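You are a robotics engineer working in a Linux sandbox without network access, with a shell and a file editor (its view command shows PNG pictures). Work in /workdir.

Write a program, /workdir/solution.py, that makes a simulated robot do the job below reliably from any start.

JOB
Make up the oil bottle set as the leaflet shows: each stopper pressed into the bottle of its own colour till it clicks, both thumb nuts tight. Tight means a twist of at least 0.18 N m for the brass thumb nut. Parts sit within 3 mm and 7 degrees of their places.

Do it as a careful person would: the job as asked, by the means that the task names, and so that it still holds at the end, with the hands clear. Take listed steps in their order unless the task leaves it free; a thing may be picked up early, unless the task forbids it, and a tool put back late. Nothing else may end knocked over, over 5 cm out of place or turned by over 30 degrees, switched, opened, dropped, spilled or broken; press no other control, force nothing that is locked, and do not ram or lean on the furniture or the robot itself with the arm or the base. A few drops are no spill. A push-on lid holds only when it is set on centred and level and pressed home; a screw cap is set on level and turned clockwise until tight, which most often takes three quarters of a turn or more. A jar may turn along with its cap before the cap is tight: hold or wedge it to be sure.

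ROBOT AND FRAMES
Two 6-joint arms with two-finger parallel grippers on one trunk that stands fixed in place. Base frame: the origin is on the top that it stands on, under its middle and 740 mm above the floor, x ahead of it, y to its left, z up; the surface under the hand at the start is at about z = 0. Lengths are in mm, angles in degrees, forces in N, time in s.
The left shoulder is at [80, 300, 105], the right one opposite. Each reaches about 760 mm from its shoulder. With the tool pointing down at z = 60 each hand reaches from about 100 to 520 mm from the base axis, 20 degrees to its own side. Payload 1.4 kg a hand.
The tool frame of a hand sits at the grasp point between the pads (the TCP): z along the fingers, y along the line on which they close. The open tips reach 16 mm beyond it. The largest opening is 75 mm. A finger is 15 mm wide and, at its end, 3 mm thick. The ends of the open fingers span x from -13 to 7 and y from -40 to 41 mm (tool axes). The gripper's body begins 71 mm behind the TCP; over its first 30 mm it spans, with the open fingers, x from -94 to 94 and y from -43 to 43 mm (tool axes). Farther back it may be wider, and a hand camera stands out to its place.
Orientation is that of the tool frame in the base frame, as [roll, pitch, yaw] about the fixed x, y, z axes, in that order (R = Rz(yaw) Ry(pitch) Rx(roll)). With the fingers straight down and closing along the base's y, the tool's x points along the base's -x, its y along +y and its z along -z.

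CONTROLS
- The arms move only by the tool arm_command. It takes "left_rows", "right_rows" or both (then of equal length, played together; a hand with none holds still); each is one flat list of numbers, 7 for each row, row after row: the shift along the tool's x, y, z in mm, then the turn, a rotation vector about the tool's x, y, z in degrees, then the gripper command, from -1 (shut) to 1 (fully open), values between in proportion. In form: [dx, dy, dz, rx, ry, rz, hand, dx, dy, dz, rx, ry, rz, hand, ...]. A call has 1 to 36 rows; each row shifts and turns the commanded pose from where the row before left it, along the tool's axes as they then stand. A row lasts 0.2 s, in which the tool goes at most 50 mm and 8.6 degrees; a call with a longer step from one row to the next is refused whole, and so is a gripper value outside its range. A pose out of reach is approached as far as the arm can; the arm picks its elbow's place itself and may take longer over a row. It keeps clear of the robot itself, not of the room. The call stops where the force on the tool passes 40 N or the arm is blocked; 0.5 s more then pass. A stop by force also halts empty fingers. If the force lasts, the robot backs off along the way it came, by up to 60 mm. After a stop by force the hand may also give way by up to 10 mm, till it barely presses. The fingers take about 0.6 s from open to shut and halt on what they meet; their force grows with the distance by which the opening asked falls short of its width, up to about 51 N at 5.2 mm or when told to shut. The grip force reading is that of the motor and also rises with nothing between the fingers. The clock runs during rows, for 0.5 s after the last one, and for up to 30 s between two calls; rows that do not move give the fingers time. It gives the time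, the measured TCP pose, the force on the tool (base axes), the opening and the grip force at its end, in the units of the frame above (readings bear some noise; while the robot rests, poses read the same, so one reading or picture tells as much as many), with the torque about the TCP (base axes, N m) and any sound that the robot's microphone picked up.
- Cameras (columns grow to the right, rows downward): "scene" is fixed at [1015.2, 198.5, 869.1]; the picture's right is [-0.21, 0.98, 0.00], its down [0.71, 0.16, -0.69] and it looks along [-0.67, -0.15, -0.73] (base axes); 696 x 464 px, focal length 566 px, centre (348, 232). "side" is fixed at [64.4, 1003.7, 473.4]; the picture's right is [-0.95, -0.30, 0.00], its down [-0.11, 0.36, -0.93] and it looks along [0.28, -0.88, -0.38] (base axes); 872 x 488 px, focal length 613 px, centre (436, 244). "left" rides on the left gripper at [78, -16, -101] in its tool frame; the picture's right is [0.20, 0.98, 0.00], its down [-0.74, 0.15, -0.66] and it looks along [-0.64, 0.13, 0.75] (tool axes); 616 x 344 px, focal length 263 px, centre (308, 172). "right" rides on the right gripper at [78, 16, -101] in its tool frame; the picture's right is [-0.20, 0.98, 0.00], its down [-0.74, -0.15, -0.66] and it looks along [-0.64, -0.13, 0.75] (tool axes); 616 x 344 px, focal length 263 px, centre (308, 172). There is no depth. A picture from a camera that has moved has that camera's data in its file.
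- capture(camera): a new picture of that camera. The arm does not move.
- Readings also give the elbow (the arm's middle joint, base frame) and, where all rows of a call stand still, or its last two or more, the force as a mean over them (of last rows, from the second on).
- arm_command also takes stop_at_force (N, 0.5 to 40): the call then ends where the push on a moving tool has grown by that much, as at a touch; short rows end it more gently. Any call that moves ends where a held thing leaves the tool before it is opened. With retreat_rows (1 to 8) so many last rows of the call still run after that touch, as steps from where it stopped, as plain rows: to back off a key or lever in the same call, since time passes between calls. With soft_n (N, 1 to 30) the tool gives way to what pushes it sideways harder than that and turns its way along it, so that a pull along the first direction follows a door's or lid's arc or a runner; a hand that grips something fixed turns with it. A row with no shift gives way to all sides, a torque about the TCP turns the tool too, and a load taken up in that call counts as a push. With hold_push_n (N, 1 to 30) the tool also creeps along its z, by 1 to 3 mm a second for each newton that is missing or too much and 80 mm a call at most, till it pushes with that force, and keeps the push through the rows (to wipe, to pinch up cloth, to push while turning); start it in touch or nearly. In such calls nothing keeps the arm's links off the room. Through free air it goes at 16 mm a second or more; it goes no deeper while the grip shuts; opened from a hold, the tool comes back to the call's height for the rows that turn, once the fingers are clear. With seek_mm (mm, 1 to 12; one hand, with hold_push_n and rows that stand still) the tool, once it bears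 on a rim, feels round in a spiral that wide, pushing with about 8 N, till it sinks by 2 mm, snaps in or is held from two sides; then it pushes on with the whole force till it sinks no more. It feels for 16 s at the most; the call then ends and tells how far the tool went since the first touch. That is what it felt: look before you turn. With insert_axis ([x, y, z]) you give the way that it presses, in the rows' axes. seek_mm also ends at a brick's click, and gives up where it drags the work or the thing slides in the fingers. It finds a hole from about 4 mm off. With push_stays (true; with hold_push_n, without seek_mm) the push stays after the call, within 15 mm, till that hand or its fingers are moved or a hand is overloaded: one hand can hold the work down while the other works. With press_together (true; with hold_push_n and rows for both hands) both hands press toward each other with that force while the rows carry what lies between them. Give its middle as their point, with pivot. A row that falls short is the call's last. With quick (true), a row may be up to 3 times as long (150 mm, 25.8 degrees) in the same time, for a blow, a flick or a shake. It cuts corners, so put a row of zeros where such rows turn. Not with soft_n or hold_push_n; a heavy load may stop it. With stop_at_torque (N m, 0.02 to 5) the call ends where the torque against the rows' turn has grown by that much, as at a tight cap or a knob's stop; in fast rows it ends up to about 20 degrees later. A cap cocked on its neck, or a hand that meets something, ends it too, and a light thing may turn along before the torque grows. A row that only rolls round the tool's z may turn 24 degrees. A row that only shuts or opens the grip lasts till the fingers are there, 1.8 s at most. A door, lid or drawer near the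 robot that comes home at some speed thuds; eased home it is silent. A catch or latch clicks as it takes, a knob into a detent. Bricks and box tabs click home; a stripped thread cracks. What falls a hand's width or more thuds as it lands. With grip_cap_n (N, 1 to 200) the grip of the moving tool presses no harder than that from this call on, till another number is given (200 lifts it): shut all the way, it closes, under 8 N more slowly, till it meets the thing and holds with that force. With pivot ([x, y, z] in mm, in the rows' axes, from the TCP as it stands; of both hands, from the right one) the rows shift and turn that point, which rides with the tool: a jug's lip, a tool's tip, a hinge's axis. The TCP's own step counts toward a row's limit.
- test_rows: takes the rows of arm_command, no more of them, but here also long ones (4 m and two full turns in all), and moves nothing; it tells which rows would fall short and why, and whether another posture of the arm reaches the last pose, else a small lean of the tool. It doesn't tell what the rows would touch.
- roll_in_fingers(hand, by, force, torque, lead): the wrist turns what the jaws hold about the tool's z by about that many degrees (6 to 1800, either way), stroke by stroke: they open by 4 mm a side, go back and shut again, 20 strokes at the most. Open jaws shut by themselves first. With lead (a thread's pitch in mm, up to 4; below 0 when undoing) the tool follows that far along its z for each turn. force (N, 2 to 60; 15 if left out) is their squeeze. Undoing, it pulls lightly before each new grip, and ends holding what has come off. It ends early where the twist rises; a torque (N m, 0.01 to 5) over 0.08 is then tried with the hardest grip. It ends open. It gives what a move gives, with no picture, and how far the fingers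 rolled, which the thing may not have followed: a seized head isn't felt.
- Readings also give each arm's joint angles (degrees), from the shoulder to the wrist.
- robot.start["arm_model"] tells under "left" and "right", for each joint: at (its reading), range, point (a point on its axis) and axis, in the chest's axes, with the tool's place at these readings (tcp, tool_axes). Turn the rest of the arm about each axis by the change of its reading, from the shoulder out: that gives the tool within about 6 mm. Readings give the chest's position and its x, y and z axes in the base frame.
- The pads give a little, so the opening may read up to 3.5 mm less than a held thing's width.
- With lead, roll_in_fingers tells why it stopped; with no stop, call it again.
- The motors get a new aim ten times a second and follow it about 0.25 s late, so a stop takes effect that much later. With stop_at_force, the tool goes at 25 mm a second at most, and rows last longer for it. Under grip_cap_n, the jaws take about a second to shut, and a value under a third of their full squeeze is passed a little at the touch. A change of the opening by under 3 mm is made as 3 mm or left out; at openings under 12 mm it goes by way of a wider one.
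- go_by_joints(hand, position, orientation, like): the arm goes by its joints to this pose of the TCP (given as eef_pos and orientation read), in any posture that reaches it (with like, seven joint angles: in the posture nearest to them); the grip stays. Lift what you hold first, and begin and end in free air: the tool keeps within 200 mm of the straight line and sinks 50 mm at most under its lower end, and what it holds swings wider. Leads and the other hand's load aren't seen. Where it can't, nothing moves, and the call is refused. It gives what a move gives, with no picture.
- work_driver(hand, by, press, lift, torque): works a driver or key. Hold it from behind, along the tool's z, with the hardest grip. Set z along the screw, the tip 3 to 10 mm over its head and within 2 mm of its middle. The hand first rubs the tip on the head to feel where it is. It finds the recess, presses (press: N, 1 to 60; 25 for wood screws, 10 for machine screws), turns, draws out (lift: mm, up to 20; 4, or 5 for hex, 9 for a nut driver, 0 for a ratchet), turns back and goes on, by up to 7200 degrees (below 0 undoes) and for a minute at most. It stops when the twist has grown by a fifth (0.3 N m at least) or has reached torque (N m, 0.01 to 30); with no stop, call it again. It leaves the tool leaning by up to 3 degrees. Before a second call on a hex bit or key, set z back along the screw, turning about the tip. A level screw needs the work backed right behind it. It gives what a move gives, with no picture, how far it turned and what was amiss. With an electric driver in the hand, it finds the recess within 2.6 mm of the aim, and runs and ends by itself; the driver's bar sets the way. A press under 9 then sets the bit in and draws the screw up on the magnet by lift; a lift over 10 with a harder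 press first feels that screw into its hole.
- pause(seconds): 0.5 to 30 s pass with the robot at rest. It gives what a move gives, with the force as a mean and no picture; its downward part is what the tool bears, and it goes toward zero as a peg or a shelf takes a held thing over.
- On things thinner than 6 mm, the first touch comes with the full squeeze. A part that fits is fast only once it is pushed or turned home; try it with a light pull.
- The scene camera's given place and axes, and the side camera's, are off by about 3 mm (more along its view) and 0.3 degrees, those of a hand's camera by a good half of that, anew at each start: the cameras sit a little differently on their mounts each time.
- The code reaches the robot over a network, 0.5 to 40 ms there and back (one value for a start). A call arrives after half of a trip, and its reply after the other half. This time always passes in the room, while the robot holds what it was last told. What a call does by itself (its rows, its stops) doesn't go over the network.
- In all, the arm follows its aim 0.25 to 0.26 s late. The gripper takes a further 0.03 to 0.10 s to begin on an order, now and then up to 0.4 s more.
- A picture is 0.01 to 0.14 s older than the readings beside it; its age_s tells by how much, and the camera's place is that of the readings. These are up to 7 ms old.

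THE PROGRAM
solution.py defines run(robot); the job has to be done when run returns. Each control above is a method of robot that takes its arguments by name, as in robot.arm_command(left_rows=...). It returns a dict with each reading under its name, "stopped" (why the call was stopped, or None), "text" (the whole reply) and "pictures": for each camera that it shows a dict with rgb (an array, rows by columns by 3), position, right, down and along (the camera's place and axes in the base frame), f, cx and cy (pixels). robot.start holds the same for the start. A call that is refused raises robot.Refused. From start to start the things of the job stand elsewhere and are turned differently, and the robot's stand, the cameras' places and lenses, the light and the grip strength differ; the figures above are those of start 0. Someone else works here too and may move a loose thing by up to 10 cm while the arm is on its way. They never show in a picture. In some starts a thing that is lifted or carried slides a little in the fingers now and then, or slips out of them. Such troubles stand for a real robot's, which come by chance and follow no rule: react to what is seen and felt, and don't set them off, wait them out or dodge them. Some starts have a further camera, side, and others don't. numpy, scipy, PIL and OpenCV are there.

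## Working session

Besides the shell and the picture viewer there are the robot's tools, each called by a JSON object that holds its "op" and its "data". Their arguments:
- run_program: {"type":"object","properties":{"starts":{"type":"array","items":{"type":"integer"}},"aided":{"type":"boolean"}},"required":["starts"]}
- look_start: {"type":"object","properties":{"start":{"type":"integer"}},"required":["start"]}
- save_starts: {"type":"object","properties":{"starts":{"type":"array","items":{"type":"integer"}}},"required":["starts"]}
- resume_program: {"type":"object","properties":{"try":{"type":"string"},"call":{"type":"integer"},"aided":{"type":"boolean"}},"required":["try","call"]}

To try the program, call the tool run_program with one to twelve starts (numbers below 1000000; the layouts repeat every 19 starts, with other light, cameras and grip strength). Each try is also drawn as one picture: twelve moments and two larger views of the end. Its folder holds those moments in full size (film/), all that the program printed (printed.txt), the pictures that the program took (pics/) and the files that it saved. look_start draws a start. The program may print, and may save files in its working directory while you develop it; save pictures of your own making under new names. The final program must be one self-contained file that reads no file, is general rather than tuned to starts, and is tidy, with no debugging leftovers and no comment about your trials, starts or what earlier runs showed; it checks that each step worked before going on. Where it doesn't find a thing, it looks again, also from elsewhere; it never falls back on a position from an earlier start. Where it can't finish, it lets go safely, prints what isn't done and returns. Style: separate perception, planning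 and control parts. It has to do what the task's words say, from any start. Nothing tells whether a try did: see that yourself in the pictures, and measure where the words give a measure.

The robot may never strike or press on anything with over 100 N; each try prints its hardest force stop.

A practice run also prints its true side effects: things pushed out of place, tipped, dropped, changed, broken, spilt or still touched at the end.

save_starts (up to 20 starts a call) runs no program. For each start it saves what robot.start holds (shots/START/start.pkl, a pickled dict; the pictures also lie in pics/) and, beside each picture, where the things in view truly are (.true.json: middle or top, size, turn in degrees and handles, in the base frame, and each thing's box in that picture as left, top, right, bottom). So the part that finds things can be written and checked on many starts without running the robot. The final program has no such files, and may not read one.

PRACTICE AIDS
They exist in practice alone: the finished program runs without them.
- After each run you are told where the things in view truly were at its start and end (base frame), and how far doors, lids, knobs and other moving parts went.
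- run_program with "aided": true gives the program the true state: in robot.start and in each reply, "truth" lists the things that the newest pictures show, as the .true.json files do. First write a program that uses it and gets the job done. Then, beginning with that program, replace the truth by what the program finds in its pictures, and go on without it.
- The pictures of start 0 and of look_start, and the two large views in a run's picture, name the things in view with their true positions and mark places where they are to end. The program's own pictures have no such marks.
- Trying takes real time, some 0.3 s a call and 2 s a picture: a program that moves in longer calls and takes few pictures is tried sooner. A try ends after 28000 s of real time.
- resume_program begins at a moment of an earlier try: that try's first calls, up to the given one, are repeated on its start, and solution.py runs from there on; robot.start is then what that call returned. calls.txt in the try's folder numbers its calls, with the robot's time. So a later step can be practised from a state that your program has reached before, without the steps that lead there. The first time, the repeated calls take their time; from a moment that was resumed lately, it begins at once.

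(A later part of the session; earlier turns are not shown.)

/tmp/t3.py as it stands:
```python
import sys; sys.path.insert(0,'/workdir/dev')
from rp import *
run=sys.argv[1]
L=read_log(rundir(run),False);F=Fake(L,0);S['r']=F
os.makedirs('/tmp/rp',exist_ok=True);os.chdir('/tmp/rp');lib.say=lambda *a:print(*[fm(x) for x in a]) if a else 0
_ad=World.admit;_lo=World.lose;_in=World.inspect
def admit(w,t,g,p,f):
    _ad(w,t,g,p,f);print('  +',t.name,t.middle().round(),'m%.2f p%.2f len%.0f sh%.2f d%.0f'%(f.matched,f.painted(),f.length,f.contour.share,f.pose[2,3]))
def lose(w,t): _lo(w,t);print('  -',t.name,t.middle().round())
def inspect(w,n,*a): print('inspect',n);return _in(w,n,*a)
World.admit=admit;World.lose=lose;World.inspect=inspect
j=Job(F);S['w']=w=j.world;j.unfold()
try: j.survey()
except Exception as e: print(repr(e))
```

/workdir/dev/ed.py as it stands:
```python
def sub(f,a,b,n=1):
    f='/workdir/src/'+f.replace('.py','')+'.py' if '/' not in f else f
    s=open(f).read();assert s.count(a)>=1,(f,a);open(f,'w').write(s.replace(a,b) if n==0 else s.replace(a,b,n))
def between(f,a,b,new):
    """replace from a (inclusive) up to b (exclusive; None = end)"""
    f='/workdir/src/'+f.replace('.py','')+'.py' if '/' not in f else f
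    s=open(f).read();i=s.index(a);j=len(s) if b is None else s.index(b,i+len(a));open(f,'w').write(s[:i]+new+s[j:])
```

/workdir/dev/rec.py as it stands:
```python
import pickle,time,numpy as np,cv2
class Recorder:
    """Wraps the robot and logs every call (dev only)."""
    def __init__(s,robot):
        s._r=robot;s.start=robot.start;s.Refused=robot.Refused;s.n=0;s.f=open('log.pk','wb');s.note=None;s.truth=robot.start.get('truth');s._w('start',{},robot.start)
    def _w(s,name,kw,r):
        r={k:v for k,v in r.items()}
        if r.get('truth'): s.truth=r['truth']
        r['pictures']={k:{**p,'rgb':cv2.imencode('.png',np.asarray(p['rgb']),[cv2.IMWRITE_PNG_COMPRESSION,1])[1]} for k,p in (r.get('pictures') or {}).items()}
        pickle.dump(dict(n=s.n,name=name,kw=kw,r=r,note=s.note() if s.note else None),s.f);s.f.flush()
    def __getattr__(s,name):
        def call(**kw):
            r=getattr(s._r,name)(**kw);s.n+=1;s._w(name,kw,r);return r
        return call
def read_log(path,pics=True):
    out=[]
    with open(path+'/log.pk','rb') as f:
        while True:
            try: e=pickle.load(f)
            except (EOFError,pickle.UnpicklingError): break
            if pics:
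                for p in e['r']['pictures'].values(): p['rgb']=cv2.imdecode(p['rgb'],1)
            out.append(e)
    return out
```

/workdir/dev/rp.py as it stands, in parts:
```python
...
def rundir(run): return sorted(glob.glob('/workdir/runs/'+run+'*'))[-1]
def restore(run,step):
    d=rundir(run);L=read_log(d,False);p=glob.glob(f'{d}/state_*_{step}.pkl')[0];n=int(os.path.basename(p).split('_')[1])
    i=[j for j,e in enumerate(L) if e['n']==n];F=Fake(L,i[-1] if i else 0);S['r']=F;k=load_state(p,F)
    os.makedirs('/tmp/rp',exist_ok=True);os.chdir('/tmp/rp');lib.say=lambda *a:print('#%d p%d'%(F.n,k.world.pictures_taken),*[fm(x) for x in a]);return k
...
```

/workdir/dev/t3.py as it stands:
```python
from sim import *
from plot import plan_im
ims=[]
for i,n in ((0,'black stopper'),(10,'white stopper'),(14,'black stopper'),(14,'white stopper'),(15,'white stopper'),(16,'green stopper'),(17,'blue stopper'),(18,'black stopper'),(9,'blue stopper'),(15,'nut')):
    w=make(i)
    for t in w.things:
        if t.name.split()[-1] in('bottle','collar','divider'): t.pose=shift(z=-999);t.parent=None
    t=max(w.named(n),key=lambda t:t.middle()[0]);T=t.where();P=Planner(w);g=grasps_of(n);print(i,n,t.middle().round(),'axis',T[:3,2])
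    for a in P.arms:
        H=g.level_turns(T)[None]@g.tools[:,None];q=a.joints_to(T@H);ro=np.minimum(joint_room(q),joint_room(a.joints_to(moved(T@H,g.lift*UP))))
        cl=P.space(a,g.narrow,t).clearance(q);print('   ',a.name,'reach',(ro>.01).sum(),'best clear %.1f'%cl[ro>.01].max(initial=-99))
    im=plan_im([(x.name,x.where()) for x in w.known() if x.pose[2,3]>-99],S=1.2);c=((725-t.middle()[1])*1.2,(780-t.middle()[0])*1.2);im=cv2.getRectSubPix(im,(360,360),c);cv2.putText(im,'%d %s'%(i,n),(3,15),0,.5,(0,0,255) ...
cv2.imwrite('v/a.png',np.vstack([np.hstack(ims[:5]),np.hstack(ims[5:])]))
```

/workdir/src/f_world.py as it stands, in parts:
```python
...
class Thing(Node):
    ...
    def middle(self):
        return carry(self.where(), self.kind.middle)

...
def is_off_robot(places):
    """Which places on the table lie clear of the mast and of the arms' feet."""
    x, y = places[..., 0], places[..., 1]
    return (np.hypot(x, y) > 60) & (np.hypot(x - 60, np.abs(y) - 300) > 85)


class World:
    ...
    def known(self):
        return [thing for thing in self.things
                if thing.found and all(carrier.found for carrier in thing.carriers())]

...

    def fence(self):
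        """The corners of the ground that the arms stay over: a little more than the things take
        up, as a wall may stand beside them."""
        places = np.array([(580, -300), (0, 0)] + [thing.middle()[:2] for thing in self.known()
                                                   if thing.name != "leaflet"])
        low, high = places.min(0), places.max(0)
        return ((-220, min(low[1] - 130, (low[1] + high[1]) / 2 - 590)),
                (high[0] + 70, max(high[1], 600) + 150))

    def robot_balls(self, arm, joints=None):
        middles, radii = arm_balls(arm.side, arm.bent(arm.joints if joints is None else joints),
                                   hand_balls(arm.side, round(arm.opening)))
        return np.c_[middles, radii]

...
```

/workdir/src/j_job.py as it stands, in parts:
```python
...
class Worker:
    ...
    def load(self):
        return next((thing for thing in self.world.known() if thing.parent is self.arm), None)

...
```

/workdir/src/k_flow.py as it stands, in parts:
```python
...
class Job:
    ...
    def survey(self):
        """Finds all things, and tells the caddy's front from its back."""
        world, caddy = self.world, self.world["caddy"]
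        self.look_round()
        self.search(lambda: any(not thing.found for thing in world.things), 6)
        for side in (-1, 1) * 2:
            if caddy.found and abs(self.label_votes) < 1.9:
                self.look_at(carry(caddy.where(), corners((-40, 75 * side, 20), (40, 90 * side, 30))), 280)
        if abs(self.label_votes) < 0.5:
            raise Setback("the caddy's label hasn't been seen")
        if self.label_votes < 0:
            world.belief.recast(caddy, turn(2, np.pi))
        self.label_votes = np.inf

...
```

{"op": "run_program", "data": {"starts": [44,45,46,47,48,49,50,51,52,53,54,55], "aided": true}}

```text
start 44: the program ran to its end; ended at 65 s after 27 calls; force stops 0; side effects: none; picture: runs/040_start44/film.png
truly, at the start (base frame, mm): oak caddy middle [396.0, 256.0, 105.0], turned -89.0 degrees; pale divider middle [289.0, 471.0, 34.0], turned -92.0 degrees; dark divider middle [337.0, 470.0, 34.0], turned -92.0 degrees; oak handle middle [494.0, 514.0, 29.0], turned -74.0 degrees; green oil bottle middle [392.0, 5.0, 64.0], turned -141.0 degrees; cork drip collar middle [180.0, 230.0, 6.0], turned -83.0 degrees; black oil bottle middle [367.0, -123.0, 64.0], turned 115.0 degrees; cork drip collar middle [523.0, 98.0, 6.0], turned 54.0 degrees; white oil bottle middle [174.0, -81.0, 64.0], turned 91.0 degrees; cork drip collar middle [477.0, 20.0, 6.0], turned -26.0 degrees; blue oil bottle middle [280.0, -18.0, 64.0], turned -85.0 degrees; cork drip collar middle [508.0, -128.0, 6.0], turned 71.0 degrees; brass thumb nut middle [164.0, 476.0, 8.0], turned -62.0 degrees; brass thumb nut middle [516.0, 652.0, 8.0], turned 125.0 degrees; green stopper middle [225.0, 301.0, 13.0], turned -146.0 degrees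; black stopper middle [546.0, 271.0, 14.0], turned -159.0 degrees
truly, at the end (base frame, mm): oak caddy middle [396.0, 256.0, 105.0], turned -89.0 degrees; pale divider middle [289.0, 471.0, 34.0], turned -92.0 degrees; dark divider middle [337.0, 470.0, 34.0], turned -92.0 degrees; oak handle middle [494.0, 514.0, 29.0], turned -74.0 degrees; green oil bottle middle [392.0, 5.0, 64.0], turned -141.0 degrees; cork drip collar middle [180.0, 230.0, 6.0], turned -83.0 degrees; black oil bottle middle [367.0, -123.0, 64.0], turned 115.0 degrees; cork drip collar middle [523.0, 98.0, 6.0], turned 54.0 degrees; white oil bottle middle [174.0, -81.0, 64.0], turned 91.0 degrees; cork drip collar middle [477.0, 20.0, 6.0], turned -26.0 degrees; blue oil bottle middle [280.0, -18.0, 64.0], turned -85.0 degrees; cork drip collar middle [508.0, -128.0, 6.0], turned 71.0 degrees; brass thumb nut middle [164.0, 476.0, 8.0], turned -62.0 degrees; brass thumb nut middle [516.0, 652.0, 8.0], turned 125.0 degrees; green stopper middle [225.0, 301.0, 13.0], turned -146.0 degrees; black stopper middle [546.0, 271.0, 14.0], turned -159.0 degrees
pictures 8 ['blue stopper -1 sure=False', 'white stopper -1 sure=True']
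The set is made up.

start 45: the program ran to its end; ended at 80 s after 34 calls; force stops 0; side effects: none; picture: runs/040_start45/film.png
truly, at the start (base frame, mm): oak caddy middle [402.0, -244.0, 105.0], turned -151.0 degrees; pale divider middle [296.0, -16.0, 34.0], turned -90.0 degrees; dark divider middle [344.0, -16.0, 34.0], turned -90.0 degrees; oak handle middle [495.0, 37.0, 29.0], turned -110.0 degrees; green oil bottle middle [633.0, -351.0, 64.0], turned -36.0 degrees; cork drip collar middle [415.0, -578.0, 6.0], turned -139.0 degrees; black oil bottle middle [191.0, -661.0, 64.0], turned -106.0 degrees; cork drip collar middle [213.0, -361.0, 6.0], turned 26.0 degrees; white oil bottle middle [323.0, -571.0, 64.0], turned 108.0 degrees; cork drip collar middle [92.0, -472.0, 6.0], turned 23.0 degrees; blue oil bottle middle [316.0, -478.0, 64.0], turned 70.0 degrees; cork drip collar middle [553.0, -563.0, 6.0], turned 52.0 degrees; brass thumb nut middle [225.0, -172.0, 8.0], turned -146.0 degrees; brass thumb nut middle [144.0, 129.0, 8.0], turned 119.0 degrees; green stopper middle [264.0, 124.0, 14.0], turned 138.0 degrees; black stopper middle [396.0, 146.0, 14.0], turned -105.0 degrees
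truly, at the end (base frame, mm): oak caddy middle [402.0, -244.0, 105.0], turned -151.0 degrees; pale divider middle [296.0, -16.0, 34.0], turned -90.0 degrees; dark divider middle [344.0, -16.0, 34.0], turned -90.0 degrees; oak handle middle [495.0, 37.0, 29.0], turned -110.0 degrees; green oil bottle middle [633.0, -351.0, 64.0], turned -36.0 degrees; cork drip collar middle [415.0, -578.0, 6.0], turned -139.0 degrees; black oil bottle middle [191.0, -661.0, 64.0], turned -106.0 degrees; cork drip collar middle [213.0, -361.0, 6.0], turned 26.0 degrees; white oil bottle middle [323.0, -571.0, 64.0], turned 108.0 degrees; cork drip collar middle [92.0, -472.0, 6.0], turned 23.0 degrees; blue oil bottle middle [316.0, -478.0, 64.0], turned 70.0 degrees; cork drip collar middle [553.0, -563.0, 6.0], turned 52.0 degrees; brass thumb nut middle [225.0, -172.0, 8.0], turned -146.0 degrees; brass thumb nut middle [144.0, 129.0, 8.0], turned 119.0 degrees; green stopper middle [264.0, 124.0, 14.0], turned 138.0 degrees; black stopper middle [396.0, 146.0, 14.0], turned -105.0 degrees
pictures 12 ['blue stopper -1 sure=True', 'white stopper -1 sure=True']
The set is made up.

start 46: the program ran to its end; ended at 66 s after 27 calls; force stops 0; side effects: none; picture: runs/040_start46/film.png
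truly, at the start (base frame, mm): oak caddy middle [379.0, 131.0, 105.0], turned -161.0 degrees; pale divider middle [245.0, 350.0, 34.0], turned -84.0 degrees; dark divider middle [293.0, 355.0, 34.0], turned -84.0 degrees; oak handle middle [500.0, 348.0, 29.0], turned -82.0 degrees; green oil bottle middle [300.0, -339.0, 64.0], turned -130.0 degrees; cork drip collar middle [378.0, -236.0, 6.0], turned -69.0 degrees; black oil bottle middle [356.0, -145.0, 64.0], turned 56.0 degrees; cork drip collar middle [516.0, -219.0, 6.0], turned 119.0 degrees; white oil bottle middle [206.0, -210.0, 64.0], turned 179.0 degrees; cork drip collar middle [532.0, -70.0, 6.0], turned -34.0 degrees; blue oil bottle middle [120.0, 14.0, 64.0], turned -5.0 degrees; cork drip collar middle [400.0, -16.0, 6.0], turned -155.0 degrees; brass thumb nut middle [192.0, 152.0, 8.0], turned -74.0 degrees; brass thumb nut middle [310.0, 477.0, 8.0], turned 66.0 degrees; green stopper middle [421.0, 559.0, 14.0], turned -72.0 degrees; black stopper middle [280.0, 528.0, 14.0], turned -22.0 degrees
truly, at the end (base frame, mm): oak caddy middle [379.0, 131.0, 105.0], turned -161.0 degrees; pale divider middle [245.0, 350.0, 34.0], turned -84.0 degrees; dark divider middle [293.0, 355.0, 34.0], turned -84.0 degrees; oak handle middle [500.0, 348.0, 29.0], turned -82.0 degrees; green oil bottle middle [300.0, -339.0, 64.0], turned -130.0 degrees; black oil bottle middle [356.0, -145.0, 64.0], turned 56.0 degrees; cork drip collar middle [516.0, -219.0, 6.0], turned 119.0 degrees; white oil bottle middle [206.0, -210.0, 64.0], turned 179.0 degrees; cork drip collar middle [532.0, -70.0, 6.0], turned -34.0 degrees; blue oil bottle middle [120.0, 14.0, 64.0], turned -5.0 degrees; cork drip collar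 middle [400.0, -16.0, 6.0], turned -155.0 degrees; brass thumb nut middle [192.0, 152.0, 8.0], turned -74.0 degrees; brass thumb nut middle [310.0, 477.0, 8.0], turned 66.0 degrees; green stopper middle [421.0, 559.0, 14.0], turned -72.0 degrees; black stopper middle [280.0, 528.0, 14.0], turned -22.0 degrees; white stopper middle [568.0, 325.0, 14.0], turned 59.0 degrees
pictures 8 ['blue stopper -1 sure=True', 'white stopper -1 sure=True']
The set is made up.

start 47: the program ran to its end; ended at 76 s after 33 calls; force stops 0; side effects: none; picture: runs/040_start47/film.png
truly, at the start (base frame, mm): oak caddy middle [284.0, 49.0, 105.0], turned 43.0 degrees; pale divider middle [231.0, 265.0, 34.0], turned -90.0 degrees; dark divider middle [279.0, 265.0, 34.0], turned -90.0 degrees; oak handle middle [463.0, 258.0, 29.0], turned -87.0 degrees; green oil bottle middle [456.0, 107.0, 64.0], turned -52.0 degrees; cork drip collar middle [551.0, -53.0, 6.0], turned 162.0 degrees; black oil bottle middle [478.0, -34.0, 64.0], turned -20.0 degrees; cork drip collar middle [194.0, -281.0, 6.0], turned 102.0 degrees; white oil bottle middle [435.0, -265.0, 64.0], turned -133.0 degrees; cork drip collar middle [317.0, -194.0, 6.0], turned 128.0 degrees; blue oil bottle middle [430.0, -411.0, 64.0], turned -9.0 degrees; cork drip collar middle [141.0, -119.0, 6.0], turned 137.0 degrees; brass thumb nut middle [83.0, 173.0, 8.0], turned -113.0 degrees; brass thumb nut middle [141.0, 380.0, 8.0], turned -177.0 degrees; green stopper middle [320.0, 329.0, 14.0], turned 155.0 degrees; black stopper middle [452.0, 462.0, 14.0], turned -41.0 degrees
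truly, at the end (base frame, mm): oak caddy middle [284.0, 49.0, 105.0], turned 43.0 degrees; pale divider middle [231.0, 265.0, 34.0], turned -90.0 degrees; dark divider middle [279.0, 265.0, 34.0], turned -90.0 degrees; oak handle middle [463.0, 258.0, 29.0], turned -87.0 degrees; green oil bottle middle [456.0, 107.0, 64.0], turned -52.0 degrees; cork drip collar middle [551.0, -53.0, 6.0], turned 162.0 degrees; black oil bottle middle [478.0, -34.0, 64.0], turned -20.0 degrees; cork drip collar middle [194.0, -281.0, 6.0], turned 102.0 degrees; white oil bottle middle [435.0, -265.0, 64.0], turned -133.0 degrees; cork drip collar middle [317.0, -194.0, 6.0], turned 128.0 degrees; blue oil bottle middle [430.0, -411.0, 64.0], turned -9.0 degrees; cork drip collar middle [141.0, -119.0, 6.0], turned 137.0 degrees; brass thumb nut middle [83.0, 173.0, 8.0], turned -113.0 degrees; brass thumb nut middle [141.0, 380.0, 8.0], turned -177.0 degrees; green stopper middle [320.0, 329.0, 14.0], turned 155.0 degrees; black stopper middle [452.0, 462.0, 14.0], turned -41.0 degrees
pictures 11 ['blue stopper -1 sure=True', 'white stopper -1 sure=True']
The set is made up.

start 48: the program ran to its end; ended at 119 s after 46 calls; force stops 0; side effects: none; picture: runs/040_start48/film.png
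truly, at the start (base frame, mm): oak caddy middle [212.0, -52.0, 105.0], turned -73.0 degrees; pale divider middle [190.0, 197.0, 34.0], turned -95.0 degrees; dark divider middle [238.0, 193.0, 34.0], turned -95.0 degrees; oak handle middle [393.0, 252.0, 29.0], turned -90.0 degrees; green oil bottle middle [366.0, -87.0, 64.0], turned 76.0 degrees; cork drip collar middle [145.0, -285.0, 6.0], turned -11.0 degrees; black oil bottle middle [269.0, -411.0, 64.0], turned -71.0 degrees; cork drip collar middle [110.0, -410.0, 6.0], turned 66.0 degrees; white oil bottle middle [466.0, -425.0, 64.0], turned 130.0 degrees; cork drip collar middle [427.0, -311.0, 6.0], turned 81.0 degrees; blue oil bottle middle [212.0, -512.0, 64.0], turned -159.0 degrees; cork drip collar middle [228.0, -257.0, 6.0], turned -8.0 degrees; brass thumb nut middle [384.0, 63.0, 8.0], turned -36.0 degrees; brass thumb nut middle [-36.0, 295.0, 8.0], turned -9.0 degrees; green stopper middle [235.0, 326.0, 14.0], turned -12.0 degrees; black stopper middle [483.0, 273.0, 14.0], turned -31.0 degrees
truly, at the end (base frame, mm): oak caddy middle [212.0, -52.0, 105.0], turned -73.0 degrees; pale divider middle [190.0, 197.0, 34.0], turned -95.0 degrees; dark divider middle [238.0, 193.0, 34.0], turned -95.0 degrees; oak handle middle [393.0, 252.0, 29.0], turned -90.0 degrees; green oil bottle middle [366.0, -87.0, 64.0], turned 76.0 degrees; cork drip collar middle [145.0, -285.0, 6.0], turned -11.0 degrees; black oil bottle middle [269.0, -411.0, 64.0], turned -71.0 degrees; cork drip collar middle [110.0, -410.0, 6.0], turned 66.0 degrees; white oil bottle middle [466.0, -425.0, 64.0], turned 130.0 degrees; cork drip collar middle [427.0, -311.0, 6.0], turned 81.0 degrees; blue oil bottle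 middle [212.0, -512.0, 64.0], turned -159.0 degrees; cork drip collar middle [228.0, -257.0, 6.0], turned -8.0 degrees; brass thumb nut middle [384.0, 63.0, 8.0], turned -36.0 degrees; brass thumb nut middle [-36.0, 295.0, 8.0], turned -9.0 degrees; green stopper middle [235.0, 326.0, 14.0], turned -12.0 degrees; black stopper middle [483.0, 273.0, 14.0], turned -31.0 degrees
pictures 17 ['MISSING collar', 'blue stopper -1 sure=True', 'white stopper -1 sure=True']
The set is made up.

start 49: the program ran to its end; ended at 97 s after 33 calls; force stops 0; side effects: none; picture: runs/040_start49/film.png
truly, at the start (base frame, mm): oak caddy middle [239.0, 10.0, 105.0], turned 80.0 degrees; pale divider middle [279.0, 232.0, 34.0], turned -76.0 degrees; dark divider middle [325.0, 244.0, 34.0], turned -76.0 degrees; oak handle middle [491.0, 310.0, 29.0], turned -85.0 degrees; green oil bottle middle [237.0, -351.0, 64.0], turned -1.0 degrees; cork drip collar middle [320.0, -333.0, 6.0], turned 170.0 degrees; black oil bottle middle [376.0, -156.0, 64.0], turned 148.0 degrees; cork drip collar middle [575.0, -209.0, 6.0], turned 136.0 degrees; white oil bottle middle [394.0, -250.0, 64.0], turned -87.0 degrees; cork drip collar middle [505.0, -426.0, 6.0], turned 26.0 degrees; blue oil bottle middle [577.0, -126.0, 64.0], turned 54.0 degrees; cork drip collar middle [286.0, -227.0, 6.0], turned 158.0 degrees; brass thumb nut middle [401.0, 487.0, 8.0], turned 8.0 degrees; brass thumb nut middle [175.0, 269.0, 8.0], turned -36.0 degrees; green stopper middle [191.0, 154.0, 13.0], turned 103.0 degrees; black stopper middle [452.0, 133.0, 14.0], turned 147.0 degrees
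truly, at the end (base frame, mm): oak caddy middle [239.0, 10.0, 105.0], turned 80.0 degrees; pale divider middle [279.0, 232.0, 34.0], turned -76.0 degrees; dark divider middle [325.0, 244.0, 34.0], turned -76.0 degrees; oak handle middle [491.0, 310.0, 29.0], turned -85.0 degrees; green oil bottle middle [237.0, -351.0, 64.0], turned -1.0 degrees; cork drip collar middle [320.0, -333.0, 6.0], turned 170.0 degrees; black oil bottle middle [376.0, -156.0, 64.0], turned 148.0 degrees; cork drip collar middle [575.0, -209.0, 6.0], turned 136.0 degrees; white oil bottle middle [394.0, -250.0, 64.0], turned -87.0 degrees; cork drip collar middle [505.0, -426.0, 6.0], turned 26.0 degrees; blue oil bottle middle [577.0, -126.0, 64.0], turned 54.0 degrees; cork drip collar middle [286.0, -227.0, 6.0], turned 158.0 degrees; brass thumb nut middle [401.0, 487.0, 8.0], turned 8.0 degrees; brass thumb nut middle [175.0, 269.0, 8.0], turned -36.0 degrees; green stopper middle [191.0, 154.0, 13.0], turned 103.0 degrees; black stopper middle [452.0, 133.0, 14.0], turned 147.0 degrees
pictures 10 ['blue stopper -1 sure=True', 'white stopper -1 sure=True']
The set is made up.

start 50: the program ran to its end; ended at 60 s after 25 calls; force stops 0; side effects: none; picture: runs/040_start50/film.png
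truly, at the start (base frame, mm): oak caddy middle [556.0, -128.0, 105.0], turned 99.0 degrees; pale divider middle [293.0, 274.0, 34.0], turned -88.0 degrees; dark divider middle [341.0, 275.0, 34.0], turned -88.0 degrees; oak handle middle [485.0, 262.0, 29.0], turned -87.0 degrees; green oil bottle middle [212.0, 11.0, 64.0], turned 131.0 degrees; cork drip collar middle [292.0, 6.0, 6.0], turned 101.0 degrees; black oil bottle middle [373.0, -258.0, 64.0], turned -119.0 degrees; cork drip collar middle [301.0, -59.0, 6.0], turned 153.0 degrees; white oil bottle middle [381.0, -127.0, 64.0], turned -79.0 degrees; cork drip collar middle [291.0, -143.0, 6.0], turned 97.0 degrees; blue oil bottle middle [323.0, -412.0, 64.0], turned -37.0 degrees; cork drip collar middle [135.0, -160.0, 6.0], turned -159.0 degrees; brass thumb nut middle [272.0, 127.0, 8.0], turned -27.0 degrees; brass thumb nut middle [479.0, 400.0, 8.0], turned 93.0 degrees; green stopper middle [373.0, 49.0, 14.0], turned -107.0 degrees; black stopper middle [140.0, 327.0, 14.0], turned -159.0 degrees
truly, at the end (base frame, mm): oak caddy middle [556.0, -128.0, 105.0], turned 99.0 degrees; pale divider middle [293.0, 274.0, 34.0], turned -88.0 degrees; dark divider middle [341.0, 275.0, 34.0], turned -88.0 degrees; oak handle middle [485.0, 262.0, 29.0], turned -87.0 degrees; green oil bottle middle [212.0, 11.0, 64.0], turned 131.0 degrees; cork drip collar middle [292.0, 6.0, 6.0], turned 101.0 degrees; black oil bottle middle [373.0, -258.0, 64.0], turned -119.0 degrees; cork drip collar middle [301.0, -59.0, 6.0], turned 153.0 degrees; white oil bottle middle [381.0, -127.0, 64.0], turned -79.0 degrees; cork drip collar middle [291.0, -143.0, 6.0], turned 97.0 degrees; blue oil bottle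 middle [323.0, -412.0, 64.0], turned -37.0 degrees; cork drip collar middle [135.0, -160.0, 6.0], turned -159.0 degrees; brass thumb nut middle [272.0, 127.0, 8.0], turned -27.0 degrees; brass thumb nut middle [479.0, 400.0, 8.0], turned 93.0 degrees; green stopper middle [373.0, 49.0, 14.0], turned -107.0 degrees; black stopper middle [140.0, 327.0, 14.0], turned -159.0 degrees
pictures 8 ['blue stopper -1 sure=True', 'white stopper -1 sure=True']
The set is made up.

start 51: the program ran to its end; ended at 92 s after 34 calls; force stops 0; side effects: none; picture: runs/040_start51/film.png
truly, at the start (base frame, mm): oak caddy middle [330.0, -150.0, 105.0], turned -90.0 degrees; pale divider middle [293.0, 93.0, 34.0], turned -86.0 degrees; dark divider middle [341.0, 96.0, 34.0], turned -86.0 degrees; oak handle middle [503.0, 109.0, 29.0], turned -95.0 degrees; green oil bottle middle [170.0, -163.0, 64.0], turned -17.0 degrees; cork drip collar middle [435.0, -330.0, 6.0], turned -174.0 degrees; black oil bottle middle [520.0, -260.0, 64.0], turned 166.0 degrees; cork drip collar middle [451.0, -400.0, 6.0], turned 180.0 degrees; white oil bottle middle [526.0, -373.0, 64.0], turned -114.0 degrees; cork drip collar middle [356.0, -332.0, 6.0], turned -130.0 degrees; blue oil bottle middle [374.0, -516.0, 64.0], turned 129.0 degrees; cork drip collar middle [117.0, -440.0, 6.0], turned -171.0 degrees; brass thumb nut middle [389.0, 276.0, 8.0], turned 167.0 degrees; brass thumb nut middle [489.0, -33.0, 8.0], turned -138.0 degrees; green stopper middle [180.0, 126.0, 13.0], turned 139.0 degrees; black stopper middle [99.0, -79.0, 14.0], turned 125.0 degrees
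truly, at the end (base frame, mm): oak caddy middle [330.0, -150.0, 105.0], turned -90.0 degrees; pale divider middle [293.0, 93.0, 34.0], turned -86.0 degrees; dark divider middle [341.0, 96.0, 34.0], turned -86.0 degrees; oak handle middle [503.0, 109.0, 29.0], turned -95.0 degrees; green oil bottle middle [170.0, -163.0, 64.0], turned -17.0 degrees; cork drip collar middle [435.0, -330.0, 6.0], turned -174.0 degrees; black oil bottle middle [520.0, -260.0, 64.0], turned 166.0 degrees; cork drip collar middle [451.0, -400.0, 6.0], turned 180.0 degrees; white oil bottle middle [526.0, -373.0, 64.0], turned -114.0 degrees; cork drip collar middle [356.0, -332.0, 6.0], turned -130.0 degrees; blue oil bottle middle [374.0, -516.0, 64.0], turned 129.0 degrees; cork drip collar middle [117.0, -440.0, 6.0], turned -171.0 degrees; brass thumb nut middle [389.0, 276.0, 8.0], turned 167.0 degrees; brass thumb nut middle [489.0, -33.0, 8.0], turned -138.0 degrees; green stopper middle [180.0, 126.0, 13.0], turned 139.0 degrees; black stopper middle [99.0, -79.0, 14.0], turned 125.0 degrees
pictures 11 ['blue stopper -1 sure=True', 'white stopper -1 sure=True']
The set is made up.

start 52: the program ran to its end; ended at 123 s after 48 calls; force stops 0; side effects: none; picture: runs/040_start52/film.png
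truly, at the start (base frame, mm): oak caddy middle [311.0, -96.0, 105.0], turned -87.0 degrees; pale divider middle [243.0, 133.0, 34.0], turned -101.0 degrees; dark divider middle [290.0, 123.0, 34.0], turned -101.0 degrees; oak handle middle [423.0, 165.0, 29.0], turned -90.0 degrees; green oil bottle middle [128.0, -110.0, 64.0], turned 73.0 degrees; cork drip collar middle [315.0, -282.0, 6.0], turned -142.0 degrees; black oil bottle middle [224.0, -281.0, 64.0], turned -5.0 degrees; cork drip collar middle [399.0, -249.0, 6.0], turned -78.0 degrees; white oil bottle middle [282.0, -397.0, 64.0], turned -168.0 degrees; cork drip collar middle [145.0, -222.0, 6.0], turned 146.0 degrees; blue oil bottle middle [430.0, -351.0, 64.0], turned 68.0 degrees; cork drip collar middle [194.0, -578.0, 6.0], turned -62.0 degrees; brass thumb nut middle [194.0, -101.0, 8.0], turned 1.0 degrees; brass thumb nut middle [444.0, -75.0, 8.0], turned 38.0 degrees; green stopper middle [493.0, 13.0, 14.0], turned -30.0 degrees; black stopper middle [153.0, 267.0, 14.0], turned -24.0 degrees
truly, at the end (base frame, mm): oak caddy middle [311.0, -96.0, 105.0], turned -87.0 degrees; pale divider middle [243.0, 133.0, 34.0], turned -101.0 degrees; dark divider middle [290.0, 123.0, 34.0], turned -101.0 degrees; oak handle middle [423.0, 165.0, 29.0], turned -90.0 degrees; green oil bottle middle [128.0, -110.0, 64.0], turned 73.0 degrees; cork drip collar middle [315.0, -282.0, 6.0], turned -142.0 degrees; black oil bottle middle [224.0, -281.0, 64.0], turned -5.0 degrees; cork drip collar middle [399.0, -249.0, 6.0], turned -78.0 degrees; white oil bottle middle [282.0, -397.0, 64.0], turned -168.0 degrees; cork drip collar middle [145.0, -222.0, 6.0], turned 146.0 degrees; blue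 oil bottle middle [430.0, -350.0, 64.0], turned 68.0 degrees; cork drip collar middle [194.0, -578.0, 6.0], turned -62.0 degrees; brass thumb nut middle [444.0, -75.0, 8.0], turned 38.0 degrees; green stopper middle [493.0, 13.0, 14.0], turned -30.0 degrees; black stopper middle [153.0, 267.0, 14.0], turned -24.0 degrees; white stopper middle [302.0, 338.0, 14.0], turned 33.0 degrees
pictures 18 ['MISSING black stopper', 'blue stopper -1 sure=True']
The set is made up.

start 53: the program ran to its end; ended at 65 s after 28 calls; force stops 0; side effects: none; picture: runs/040_start53/film.png
truly, at the start (base frame, mm): oak caddy middle [266.0, -168.0, 105.0], turned -143.0 degrees; pale divider middle [227.0, 64.0, 34.0], turned -70.0 degrees; dark divider middle [273.0, 80.0, 34.0], turned -70.0 degrees; oak handle middle [495.0, 80.0, 29.0], turned -90.0 degrees; green oil bottle middle [303.0, -521.0, 64.0], turned -2.0 degrees; cork drip collar middle [341.0, -358.0, 6.0], turned 67.0 degrees; black oil bottle middle [455.0, -176.0, 64.0], turned -119.0 degrees; cork drip collar middle [324.0, -642.0, 6.0], turned 12.0 degrees; white oil bottle middle [388.0, -454.0, 64.0], turned 62.0 degrees; cork drip collar middle [245.0, -597.0, 6.0], turned -44.0 degrees; blue oil bottle middle [466.0, -358.0, 64.0], turned -149.0 degrees; cork drip collar middle [245.0, -443.0, 6.0], turned -105.0 degrees; brass thumb nut middle [618.0, -87.0, 8.0], turned -98.0 degrees; brass thumb nut middle [495.0, 215.0, 8.0], turned -140.0 degrees; green stopper middle [108.0, 152.0, 13.0], turned 175.0 degrees; black stopper middle [287.0, 245.0, 14.0], turned -35.0 degrees
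truly, at the end (base frame, mm): oak caddy middle [266.0, -168.0, 105.0], turned -143.0 degrees; pale divider middle [227.0, 64.0, 34.0], turned -70.0 degrees; dark divider middle [273.0, 80.0, 34.0], turned -70.0 degrees; oak handle middle [495.0, 80.0, 29.0], turned -90.0 degrees; green oil bottle middle [303.0, -521.0, 64.0], turned -2.0 degrees; cork drip collar middle [341.0, -358.0, 6.0], turned 67.0 degrees; black oil bottle middle [455.0, -176.0, 64.0], turned -119.0 degrees; cork drip collar middle [324.0, -642.0, 6.0], turned 12.0 degrees; white oil bottle middle [388.0, -454.0, 64.0], turned 62.0 degrees; cork drip collar middle [245.0, -597.0, 6.0], turned -44.0 degrees; blue oil bottle middle [466.0, -358.0, 64.0], turned -149.0 degrees; cork drip collar middle [245.0, -443.0, 6.0], turned -105.0 degrees; brass thumb nut middle [618.0, -87.0, 8.0], turned -98.0 degrees; brass thumb nut middle [495.0, 215.0, 8.0], turned -140.0 degrees; green stopper middle [108.0, 152.0, 13.0], turned 175.0 degrees; black stopper middle [287.0, 245.0, 14.0], turned -35.0 degrees
pictures 9 ['blue stopper -1 sure=True', 'white stopper -1 sure=True']
The set is made up.

start 54: the program ran to its end; ended at 89 s after 38 calls; force stops 0; side effects: none; picture: runs/040_start54/film.png
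truly, at the start (base frame, mm): oak caddy middle [328.0, -92.0, 105.0], turned -94.0 degrees; pale divider middle [285.0, 212.0, 34.0], turned -93.0 degrees; dark divider middle [333.0, 210.0, 34.0], turned -93.0 degrees; oak handle middle [497.0, 208.0, 29.0], turned -68.0 degrees; green oil bottle middle [184.0, -418.0, 64.0], turned 12.0 degrees; cork drip collar middle [438.0, -282.0, 6.0], turned 74.0 degrees; black oil bottle middle [512.0, -103.0, 64.0], turned -133.0 degrees; cork drip collar middle [546.0, -330.0, 6.0], turned 117.0 degrees; white oil bottle middle [306.0, -405.0, 64.0], turned 39.0 degrees; cork drip collar middle [113.0, -437.0, 6.0], turned 100.0 degrees; blue oil bottle middle [475.0, -469.0, 64.0], turned -139.0 degrees; cork drip collar middle [285.0, -258.0, 6.0], turned -40.0 degrees; brass thumb nut middle [436.0, 352.0, 8.0], turned -119.0 degrees; brass thumb nut middle [432.0, 39.0, 8.0], turned 79.0 degrees; green stopper middle [70.0, 117.0, 13.0], turned 130.0 degrees; black stopper middle [154.0, 351.0, 13.0], turned -152.0 degrees
truly, at the end (base frame, mm): oak caddy middle [328.0, -92.0, 105.0], turned -94.0 degrees; pale divider middle [285.0, 212.0, 34.0], turned -93.0 degrees; dark divider middle [333.0, 210.0, 34.0], turned -93.0 degrees; oak handle middle [497.0, 208.0, 29.0], turned -68.0 degrees; green oil bottle middle [184.0, -418.0, 64.0], turned 12.0 degrees; cork drip collar middle [438.0, -282.0, 6.0], turned 74.0 degrees; black oil bottle middle [512.0, -103.0, 64.0], turned -133.0 degrees; cork drip collar middle [546.0, -330.0, 6.0], turned 117.0 degrees; white oil bottle middle [306.0, -405.0, 64.0], turned 39.0 degrees; cork drip collar middle [113.0, -437.0, 6.0], turned 100.0 degrees; blue oil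 bottle middle [475.0, -469.0, 64.0], turned -139.0 degrees; cork drip collar middle [285.0, -258.0, 6.0], turned -40.0 degrees; brass thumb nut middle [436.0, 352.0, 8.0], turned -119.0 degrees; brass thumb nut middle [432.0, 39.0, 8.0], turned 79.0 degrees; green stopper middle [70.0, 117.0, 13.0], turned 130.0 degrees; black stopper middle [154.0, 351.0, 13.0], turned -152.0 degrees
pictures 13 ['blue stopper -1 sure=True', 'white stopper -1 sure=True']
The set is made up.

start 55: the program ran to its end; ended at 114 s after 43 calls; force stops 0; side effects: none; picture: runs/040_start55/film.png
truly, at the start (base frame, mm): oak caddy middle [260.0, -371.0, 105.0], turned -28.0 degrees; pale divider middle [154.0, 54.0, 34.0], turned -73.0 degrees; dark divider middle [200.0, 68.0, 34.0], turned -73.0 degrees; oak handle middle [476.0, 104.0, 29.0], turned -93.0 degrees; green oil bottle middle [307.0, -103.0, 64.0], turned -89.0 degrees; cork drip collar middle [292.0, -204.0, 6.0], turned -175.0 degrees; black oil bottle middle [587.0, -255.0, 64.0], turned -178.0 degrees; cork drip collar middle [501.0, -175.0, 6.0], turned 61.0 degrees; white oil bottle middle [423.0, -356.0, 64.0], turned -172.0 degrees; cork drip collar middle [300.0, -546.0, 6.0], turned 93.0 degrees; blue oil bottle middle [442.0, -553.0, 64.0], turned 129.0 degrees; cork drip collar middle [553.0, -405.0, 6.0], turned -90.0 degrees; brass thumb nut middle [363.0, 223.0, 8.0], turned 19.0 degrees; brass thumb nut middle [558.0, 115.0, 8.0], turned 143.0 degrees; green stopper middle [417.0, -160.0, 14.0], turned -38.0 degrees; black stopper middle [296.0, 157.0, 14.0], turned 29.0 degrees
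truly, at the end (base frame, mm): oak caddy middle [260.0, -371.0, 105.0], turned -28.0 degrees; pale divider middle [154.0, 54.0, 34.0], turned -73.0 degrees; dark divider middle [200.0, 68.0, 34.0], turned -73.0 degrees; oak handle middle [476.0, 104.0, 29.0], turned -93.0 degrees; green oil bottle middle [307.0, -103.0, 64.0], turned -89.0 degrees; cork drip collar middle [292.0, -204.0, 6.0], turned -175.0 degrees; black oil bottle middle [587.0, -255.0, 64.0], turned -178.0 degrees; cork drip collar middle [501.0, -175.0, 6.0], turned 61.0 degrees; white oil bottle middle [423.0, -356.0, 64.0], turned -172.0 degrees; cork drip collar middle [300.0, -546.0, 6.0], turned 93.0 degrees; blue oil bottle middle [442.0, -553.0, 64.0], turned 129.0 degrees; cork drip collar middle [553.0, -405.0, 6.0], turned -90.0 degrees; brass thumb nut middle [363.0, 223.0, 8.0], turned 19.0 degrees; brass thumb nut middle [558.0, 115.0, 8.0], turned 143.0 degrees; green stopper middle [417.0, -160.0, 14.0], turned -38.0 degrees; black stopper middle [296.0, 157.0, 14.0], turned 29.0 degrees
pictures 14 ['blue stopper -1 sure=True', 'MISSING white stopper']
The set is made up.
```

```bash
cd /workdir/dev; sed -i 's/def inspect(w,n,\*a): print(.inspect.,n);return _in(w,n,\*a)/def inspect(w,n,*a):\n    print("inspect",n,"call",F.n+1);p=_in(w,n,*a)\n    if len(sys.argv)>2:\n        x=carry(inverse(p.camera.where()),np.array([eval(sys.argv[2])],float));print("     target px",p.project(x)[0].round(),"d %.0f"%np.linalg.norm(x),"shown",p.shows(x)[0],unhidden(x,w.scenery(p))[0])\n    return p/' /tmp/t3.py; (python /tmp/t3.py 040_start48 "(110,-410,6)" | grep "inspect\|collar\|target" | cut -c1-110 > /tmp/o48.txt) & python /tmp/t3.py 040_start52 "(153,267,14)" | grep "inspect\|black stopper\|target"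 | cut -c1-110 > /tmp/o52.txt; wait; cat /tmp/o48.txt | paste -sd' ' | sed 's/inspect/\n/g; s/  */ /g'; cat /tmp/o52.txt | paste -sd' ' | sed 's/inspect/\n/g; s/  */ /g'; python - <<'EOF'
import sys; sys.path.insert(0,'/workdir/dev')
from rp import *
print({tuple(t['centre']) for e in read_log(rundir('040_start55'),False) for t in e['r'].get('truth') or [] if 'white stopper' in t['name']})
EOF
cat ../runs/040_start55/say.txt | cut -c1-100
```

```text
 scene call 3 + collar [ 424. -313. 5.] m0.98 p0.91 len49 sh1.00 d1035 + collar [ 107. -412. 5.] m0.99 p0.83 len48 sh1.00 d1075 + collar [ 225. -260. 5.] m0.99 p0.83 len42 sh1.00 d1113 target px [165. 305.] d 1143 shown True True 
 side call 4 target px [567. 258.] d 2547 shown True False 
 left call 6 target px [ 968. -811.] d 709 shown False True 
 right call 9 target px [217. 295.] d 468 shown False True 
 right call 11 target px [ 246. -119.] d 286 shown False True verify collar [106.4 -410.7 5.5] 
 right call 13 target px [284. 191.] d 350 shown True True 
 left call 16 target px [-37. 5.] d 638 shown False False search ['collar'] 
 right call 19 target px [-153. -319.] d 344 shown False True search ['collar'] 
 left call 22 target px [ 3665. -17228.] d 745 shown False False search ['collar'] 
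 left call 24 target px [ -1525. -14839.] d 643 shown False False search ['collar'] 
 left call 26 target px [ -5719. -18914.] d 782 shown False False search ['collar'] 
 left call 28 target px [-234. 719.] d 813 shown False False search ['collar'] 
 left call 30 target px [ 5. -1109.] d 684 shown False True 
 right call 33 target px [-343. -205.] d 434 shown False True 
 right call 35 target px [-1000. -725.] d 368 shown False True 
 right call 37 target px [ 59. 290.] d 551 shown True True 
 right call 39 target px [ -712. -1163.] d 341 shown False True

 scene call 3 + black stopper [470. 721. 13.] m0.65 p0.62 len17 sh1.00 d1556 target px [198. 198.] d 1310 shown True True 
 side call 4 target px [428. 378.] d 1055 shown True True 
 left call 6 target px [406. 207.] d 411 shown False True 
 right call 9 target px [ -14. -300.] d 596 shown False True 
 left call 12 target px [ 336. -265.] d 285 shown False True 
 right call 15 target px [ 7805. -13590.] d 605 shown False True 
 right call 17 target px [ 4716. -16033.] d 701 shown False True 
 right call 19 target px [678. 234.] d 553 shown False True verify black stopper [479.0 720.3 13.2] 
 left call 22 - black stopper [479. 720. 13.] target px [-1973. -712.] d 446 shown False True search ['black stopper'] 
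 left call 24 target px [ 649. -1864.] d 299 shown False True search ['black stopper'] 
 left call 26 + black stopper [272. 738. 13.] m0.61 p0.63 len31 sh0.80 d479 target px [ 85. -523.] d 306 shown False True verify black stopper [271.8 738.2 13.3] 
 left call 28 - black stopper [272. 738. 13.] target px [-4757. -7932.] d 363 shown False True search ['black stopper'] 
 left call 30 target px [-5205. -5695.] d 338 shown False True search ['black stopper'] 
 left call 32 target px [ 965. -4123.] d 304 shown False True search ['black stopper'] 
 left call 34 target px [ 945. -773.] d 319 shown False True search ['black stopper'] 
 right call 37 target px [5493. 2241.] d 743 shown False True 
 right call 39 target px [656. 206.] d 555 shown False True 
 right call 41 target px [479. 103.] d 527 shown True True
set()
40 #9 p4 verify rest [480.6 101.9 11.5]
46 #12 p5 verify black bottle [591.7 -259.4 64.0]
52 #15 p6 verify blue bottle [448.8 -557.9 64.0]
56 #17 p7 search ['white stopper']
59 #19 p8 search ['white stopper']
63 #22 p9 search ['white stopper']
69 #25 p10 search ['white stopper']
74 #28 p11 verify white stopper [403.1 675.1 13.2]
76 #30 p12 search ['white stopper']
81 #33 p13 search ['white stopper']
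94 #43 p16 END
```

```bash
cd /workdir; cat > /tmp/e5.py <<'EOF'
import sys; sys.path.insert(0,'/workdir/dev')
from ed import *
sub('f_world','''(np.hypot(x - 60, np.abs(y) - 300) > 85)''','''((np.abs(x - 60) > 50) | (np.abs(np.abs(y) - 300) > 100))''')
between('f_world','    def fence(self):','    def robot_balls','''    def fence(self):
        """The corners of the ground that the arms stay over: a little more than the things surely
        take up, as a wall may stand beside them."""
        things = [thing for thing in self.known() if thing.name != "leaflet"]
        places = [(580, -300), (0, 0)] + [thing.middle()[:2] for thing in things if thing.sure]
        low, high = np.min(places, 0), np.max(places, 0)
        centre = (low[1] + max([0] + [thing.middle()[1] for thing in things])) / 2
        return (-220, min(low[1] - 130, centre - 590)), (high[0] + 70, max(high[1], 600) + 150)

''')
EOF
python /tmp/e5.py; cd dev; python /tmp/t3.py 040_start48 "(145,-285,6)" | grep "inspect\|collar\|target" | cut -c1-110 | paste -sd' ' | sed 's/inspect/\n/g; s/  */ /g'; python - <<'EOF'
import sys; sys.path.insert(0,'/workdir/dev')
from rp import *
import json
for i in (17,):
    for f in glob.glob(f'/workdir/shots/{i}/pics/*.true.json'):
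        d=json.load(open(f));d=d if isinstance(d,list) else d.get('things',d)
        print([ (t.get('name'),t.get('centre') or t.get('middle')) for t in d if 'white stopper' in t.get('name','')])
j=restore('037_start36','13');print(j.world['white stopper'].middle(),j.world['white stopper'].found)
EOF
grep -c search ../runs/037_start36/say.txt
```

```text
 scene call 3 + collar [ 424. -313. 5.] m0.98 p0.91 len49 sh1.00 d1035 + collar [ 107. -412. 5.] m0.99 p0.83 len48 sh1.00 d1075 + collar [ 142. -288. 5.] m0.99 p0.84 len40 sh1.00 d1122 + collar [ 225. -260. 5.] m0.99 p0.83 len42 sh1.00 d1113 target px [217. 266.] d 1155 shown True True 
 side call 4 target px [541. 264.] d 2460 shown False False 
 left call 6 target px [ 718. -434.] d 609 shown False True 
 right call 9 target px [207. 214.] d 418 shown False True
[]
[]
[]
[]
[372.71 -79.3   14.03] True
1
```

```bash
cd /workdir; python - <<'EOF'
import sys; sys.path.insert(0,'/workdir/dev')
from ed import *
sub('k_flow','for thing in world.things), 6)','for thing in world.things), 12)')
EOF
for f in src/*.py; do awk -v f=$(basename $f .py) 'length>100 && $1 !~ /^say\(/ {print f":"NR":"$0}' $f; done
```

```text
b_shapes:181:PAINTS = ("crease", "faint", "oak", "beech", "brass", "pale", "dark", "green", "blue", "black", "white")
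b_shapes:218:            .rim(13.1, 12.8, (1, 0), (0.7, 0.7), "faint").rim(8.4, 17.8, (0.7, 0.7), (0, 1), "faint")
b_shapes:259:        self.bounds = corners((self.middles - self.halves).min(0), (self.middles + self.halves).max(0))
b_shapes:275:            spans = [np.linspace(-h, h, int(h / radius + 1.7)) for h in np.maximum(half - radius, 0)]
b_shapes:331:        bottle_shape(_colour), [block(25, 25, 0, 87, 7), block(19, 19, 80, 93, 10), disc(12, 90, 128)],
c_arm:130:        balls += [chain_of_balls((8 - half, s * y, z), (back, s * y, z), count, half) for s in (-1, 1)]
e_vision:63:        self.channels = self.rgb @ np.float32([[1 / 3, 0.7, -0.5], [1 / 3, 0, 1], [1 / 3, -0.7, -0.5]])
e_vision:102:            xx, yy, xy = (cv2.transform(a * b, np.ones((1, 3))) for a, b in ((gx, gx), (gy, gy), (gx, gy)))
e_vision:131:            free[near] = ~np.any([solid.hides(own, back[:3, 3], 0.7) for solid in kind.shape.solids], 0)
e_vision:207:                                     * self.outer[pick][mine] * sample(image, pixels[:, mine] + aside))
e_vision:274:            slopes = np.c_[np.einsum("na,nai->ni", normals, contour.slopes(self.pose)), contour.outer]
f_world:105:        names = ["caddy", "rack", "rest", "block", "leaflet", "pale divider", "dark divider", "handle",
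f_world:149:        balls = np.vstack([MAST] + [self.robot_balls(arm)[:LINK_COUNT - 4 if arm is camera.parent else None]
f_world:188:        return Contour(picture, thing.kind.shape, pose, others + self.scenery(picture, [thing, *riders]))
f_world:229:        share, weights = max(view.share for view in views), np.sqrt([view.length() for view in views])
f_world:240:            cost = faith * (0.06 * np.log1p(nudge) + 0.05 * (change is not None) + inertia * bool(nudge))
f_world:263:                sizes[thing] = picture.shows(points).mean() * thing.kind.size / np.linalg.norm(points[0])
f_world:264:        marks = [thing for thing in sorted(sizes, key=sizes.get, reverse=True) if sizes[thing] > 0.1]
f_world:298:        return [max(fits.values(), key=lambda fit: fit.matched if fit else -(fit is None), default=None)
f_world:305:        pixels = np.argwhere(picture.blurred(paint, blur)[::blur + 1, ::blur + 1].T > 0.2) * (blur + 1)
f_world:325:                    best = max(best, (scores.max(), poses[scores.argmax()]), key=lambda item: item[0])
f_world:331:        """Looks over a picture, or near a place (x, y, radius), for the missing things of a name."""
f_world:351:                    if fit.matched > 0.6 and fit.painted() > 0.35 and score > 0.5 and fit.length > 10:
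f_world:356:                blank == name and np.linalg.norm(place[:2, 3] - at[:2]) < 18 for blank, at in self.blanks)
f_world:512:                likely += 8 * np.exp(-(np.linalg.norm((GROUND - thing.middle())[:, :2], axis=1) / 90) ** 2)
f_world:521:        """Above zero if the picture shows the caddy's label along its -y, below zero if along +y."""
g_plan:23:        self.obstacles = [(kind, inverse(pose), carry(pose, kind.bounds)) for kind, pose in obstacles]
g_plan:73:            apart = kind.distance(carry(inverse(pose), middles[:, :LINK_COUNT])) - radii[:LINK_COUNT]
g_plan:186:    for margin, count, width in ((22, 0, 0), (22, 200, 14), (15, 600, 25), (9, 900, 30), (4, 999, 15)):
g_quest:58:        return Grasps(kind, 39.8, 6, 24, 8, [(0, 0, 7.5)], [0], [-100, -85, -70, -60, *tilts], upright)
g_quest:95:                              + 12 * np.exp(-room.clip(0) / (2.5 * RAD)) + 14 * tools[:, 2, 1] ** 2, np.inf)
g_quest:172:            *[Seat("nut", caddy, shift(x, 0, 203), [6.2], 0.4, 0, [world["handle"]]) for x in STUDS]]
g_quest:243:            costs[usable] += jamming(arm, thing.kind, holds[usable], starts[usable], pose @ holds[usable])
g_quest:266:        """Free seats on the table for a thing that rests so, well apart, those near a place first."""
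g_quest:278:            costs += 4 * ramp(np.linalg.norm(places - place, axis=1), 110, 0) + 9 * (places == place).all(1)
g_quest:292:        ends = {arm: np.min([self.settings(arm, thing, seat) + toll for seat, toll in zip(seats, tolls)], 0)
g_quest:302:        """The best move that sets a thing down at one of some stages, and its cost from there on."""
g_quest:315:        """The best move that lays a fallen thing down as it lies, but so that it can be stood up."""
g_quest:328:            best = cheapest([best] + [self.relay(thing, self.stages(thing), self.onward(thing, [seat]))
g_quest:364:                cost = np.roll(costs, -start)[:count].sum() / max(count, 1) / 3 + 200 / (count + 0.1)
g_quest:404:                total += min(90, *[(planner.settings(arm, thing, seat) + np.minimum(costs, relayed)).min()
g_quest:422:            costs += np.minimum((np.maximum(far - 340, 0) / 35) ** 2 + (np.minimum(far - 270, 0) / 25) ** 2
g_quest:430:                costs += ramp(gap, 45, 15) * 4 if is_loose(thing) else ramp(gap, 60, 15) * 4 + 99 * (gap < 15)
g_quest:444:            cleared = Planner(self.world, {**self.layout, **dict.fromkeys(blockers, OUT_OF_THE_WAY)})
g_quest:445:            total = cleared.direct(caddy, Seat("caddy", None, pose), picks).cost + DETOUR * len(blockers)
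g_quest:466:            shown, lens.balls = carry(back, points), np.c_[carry(back, balls[:, :3]), 0.85 * balls[:, 3]]
g_quest:475:        joints = near + random.normal(size=(6000, 6)) / JOINT_WEIGHTS * random.uniform(0, 0.5, (6000, 1))
g_quest:492:        camera, other, target = self.world.cameras[arm.name], self.world.partner(arm), points.mean(0)
g_quest:494:        seen = unit(random.uniform((-0.85, -0.45, 1), (0.85, 0.25, 1), (count, 3))) * distance[:, None]
h_control:131:        return self.send([self.command()] * (4 if width or force == 200 else 6), width, grip_cap_n=force)
j_job:46:        joints = self.arm.joints_to(moved(tool, np.outer(np.linspace(most, least, 8), self.up(tool))))
j_job:221:        return within_range(self.arm.joints_to(self.nut.where() @ turn(2, -angles) @ self.move.hold))
j_job:285:        self.supports = [*seat.support.carriers(), seat.support, *seat.beside] if seat.support else []
j_job:311:        if self.seat.support and np.linalg.norm(step_between(self.planned, self.tool())[:3]) > 9 * RAD:
k_flow:72:                self.look_at(carry(caddy.where(), corners((-40, 75 * side, 20), (40, 90 * side, 30))), 280)
k_flow:105:        """Sets a held thing into a seat; on the table instead if it can't be reached as it is held."""
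k_flow:145:        return next(((worker, worker.load()) for worker in self.crew.values() if worker.load()), None)
k_flow:270:        print("Not done: the %s %s." % (seat.name, "isn't fast" if seat.is_filled() else "isn't in place"))
```

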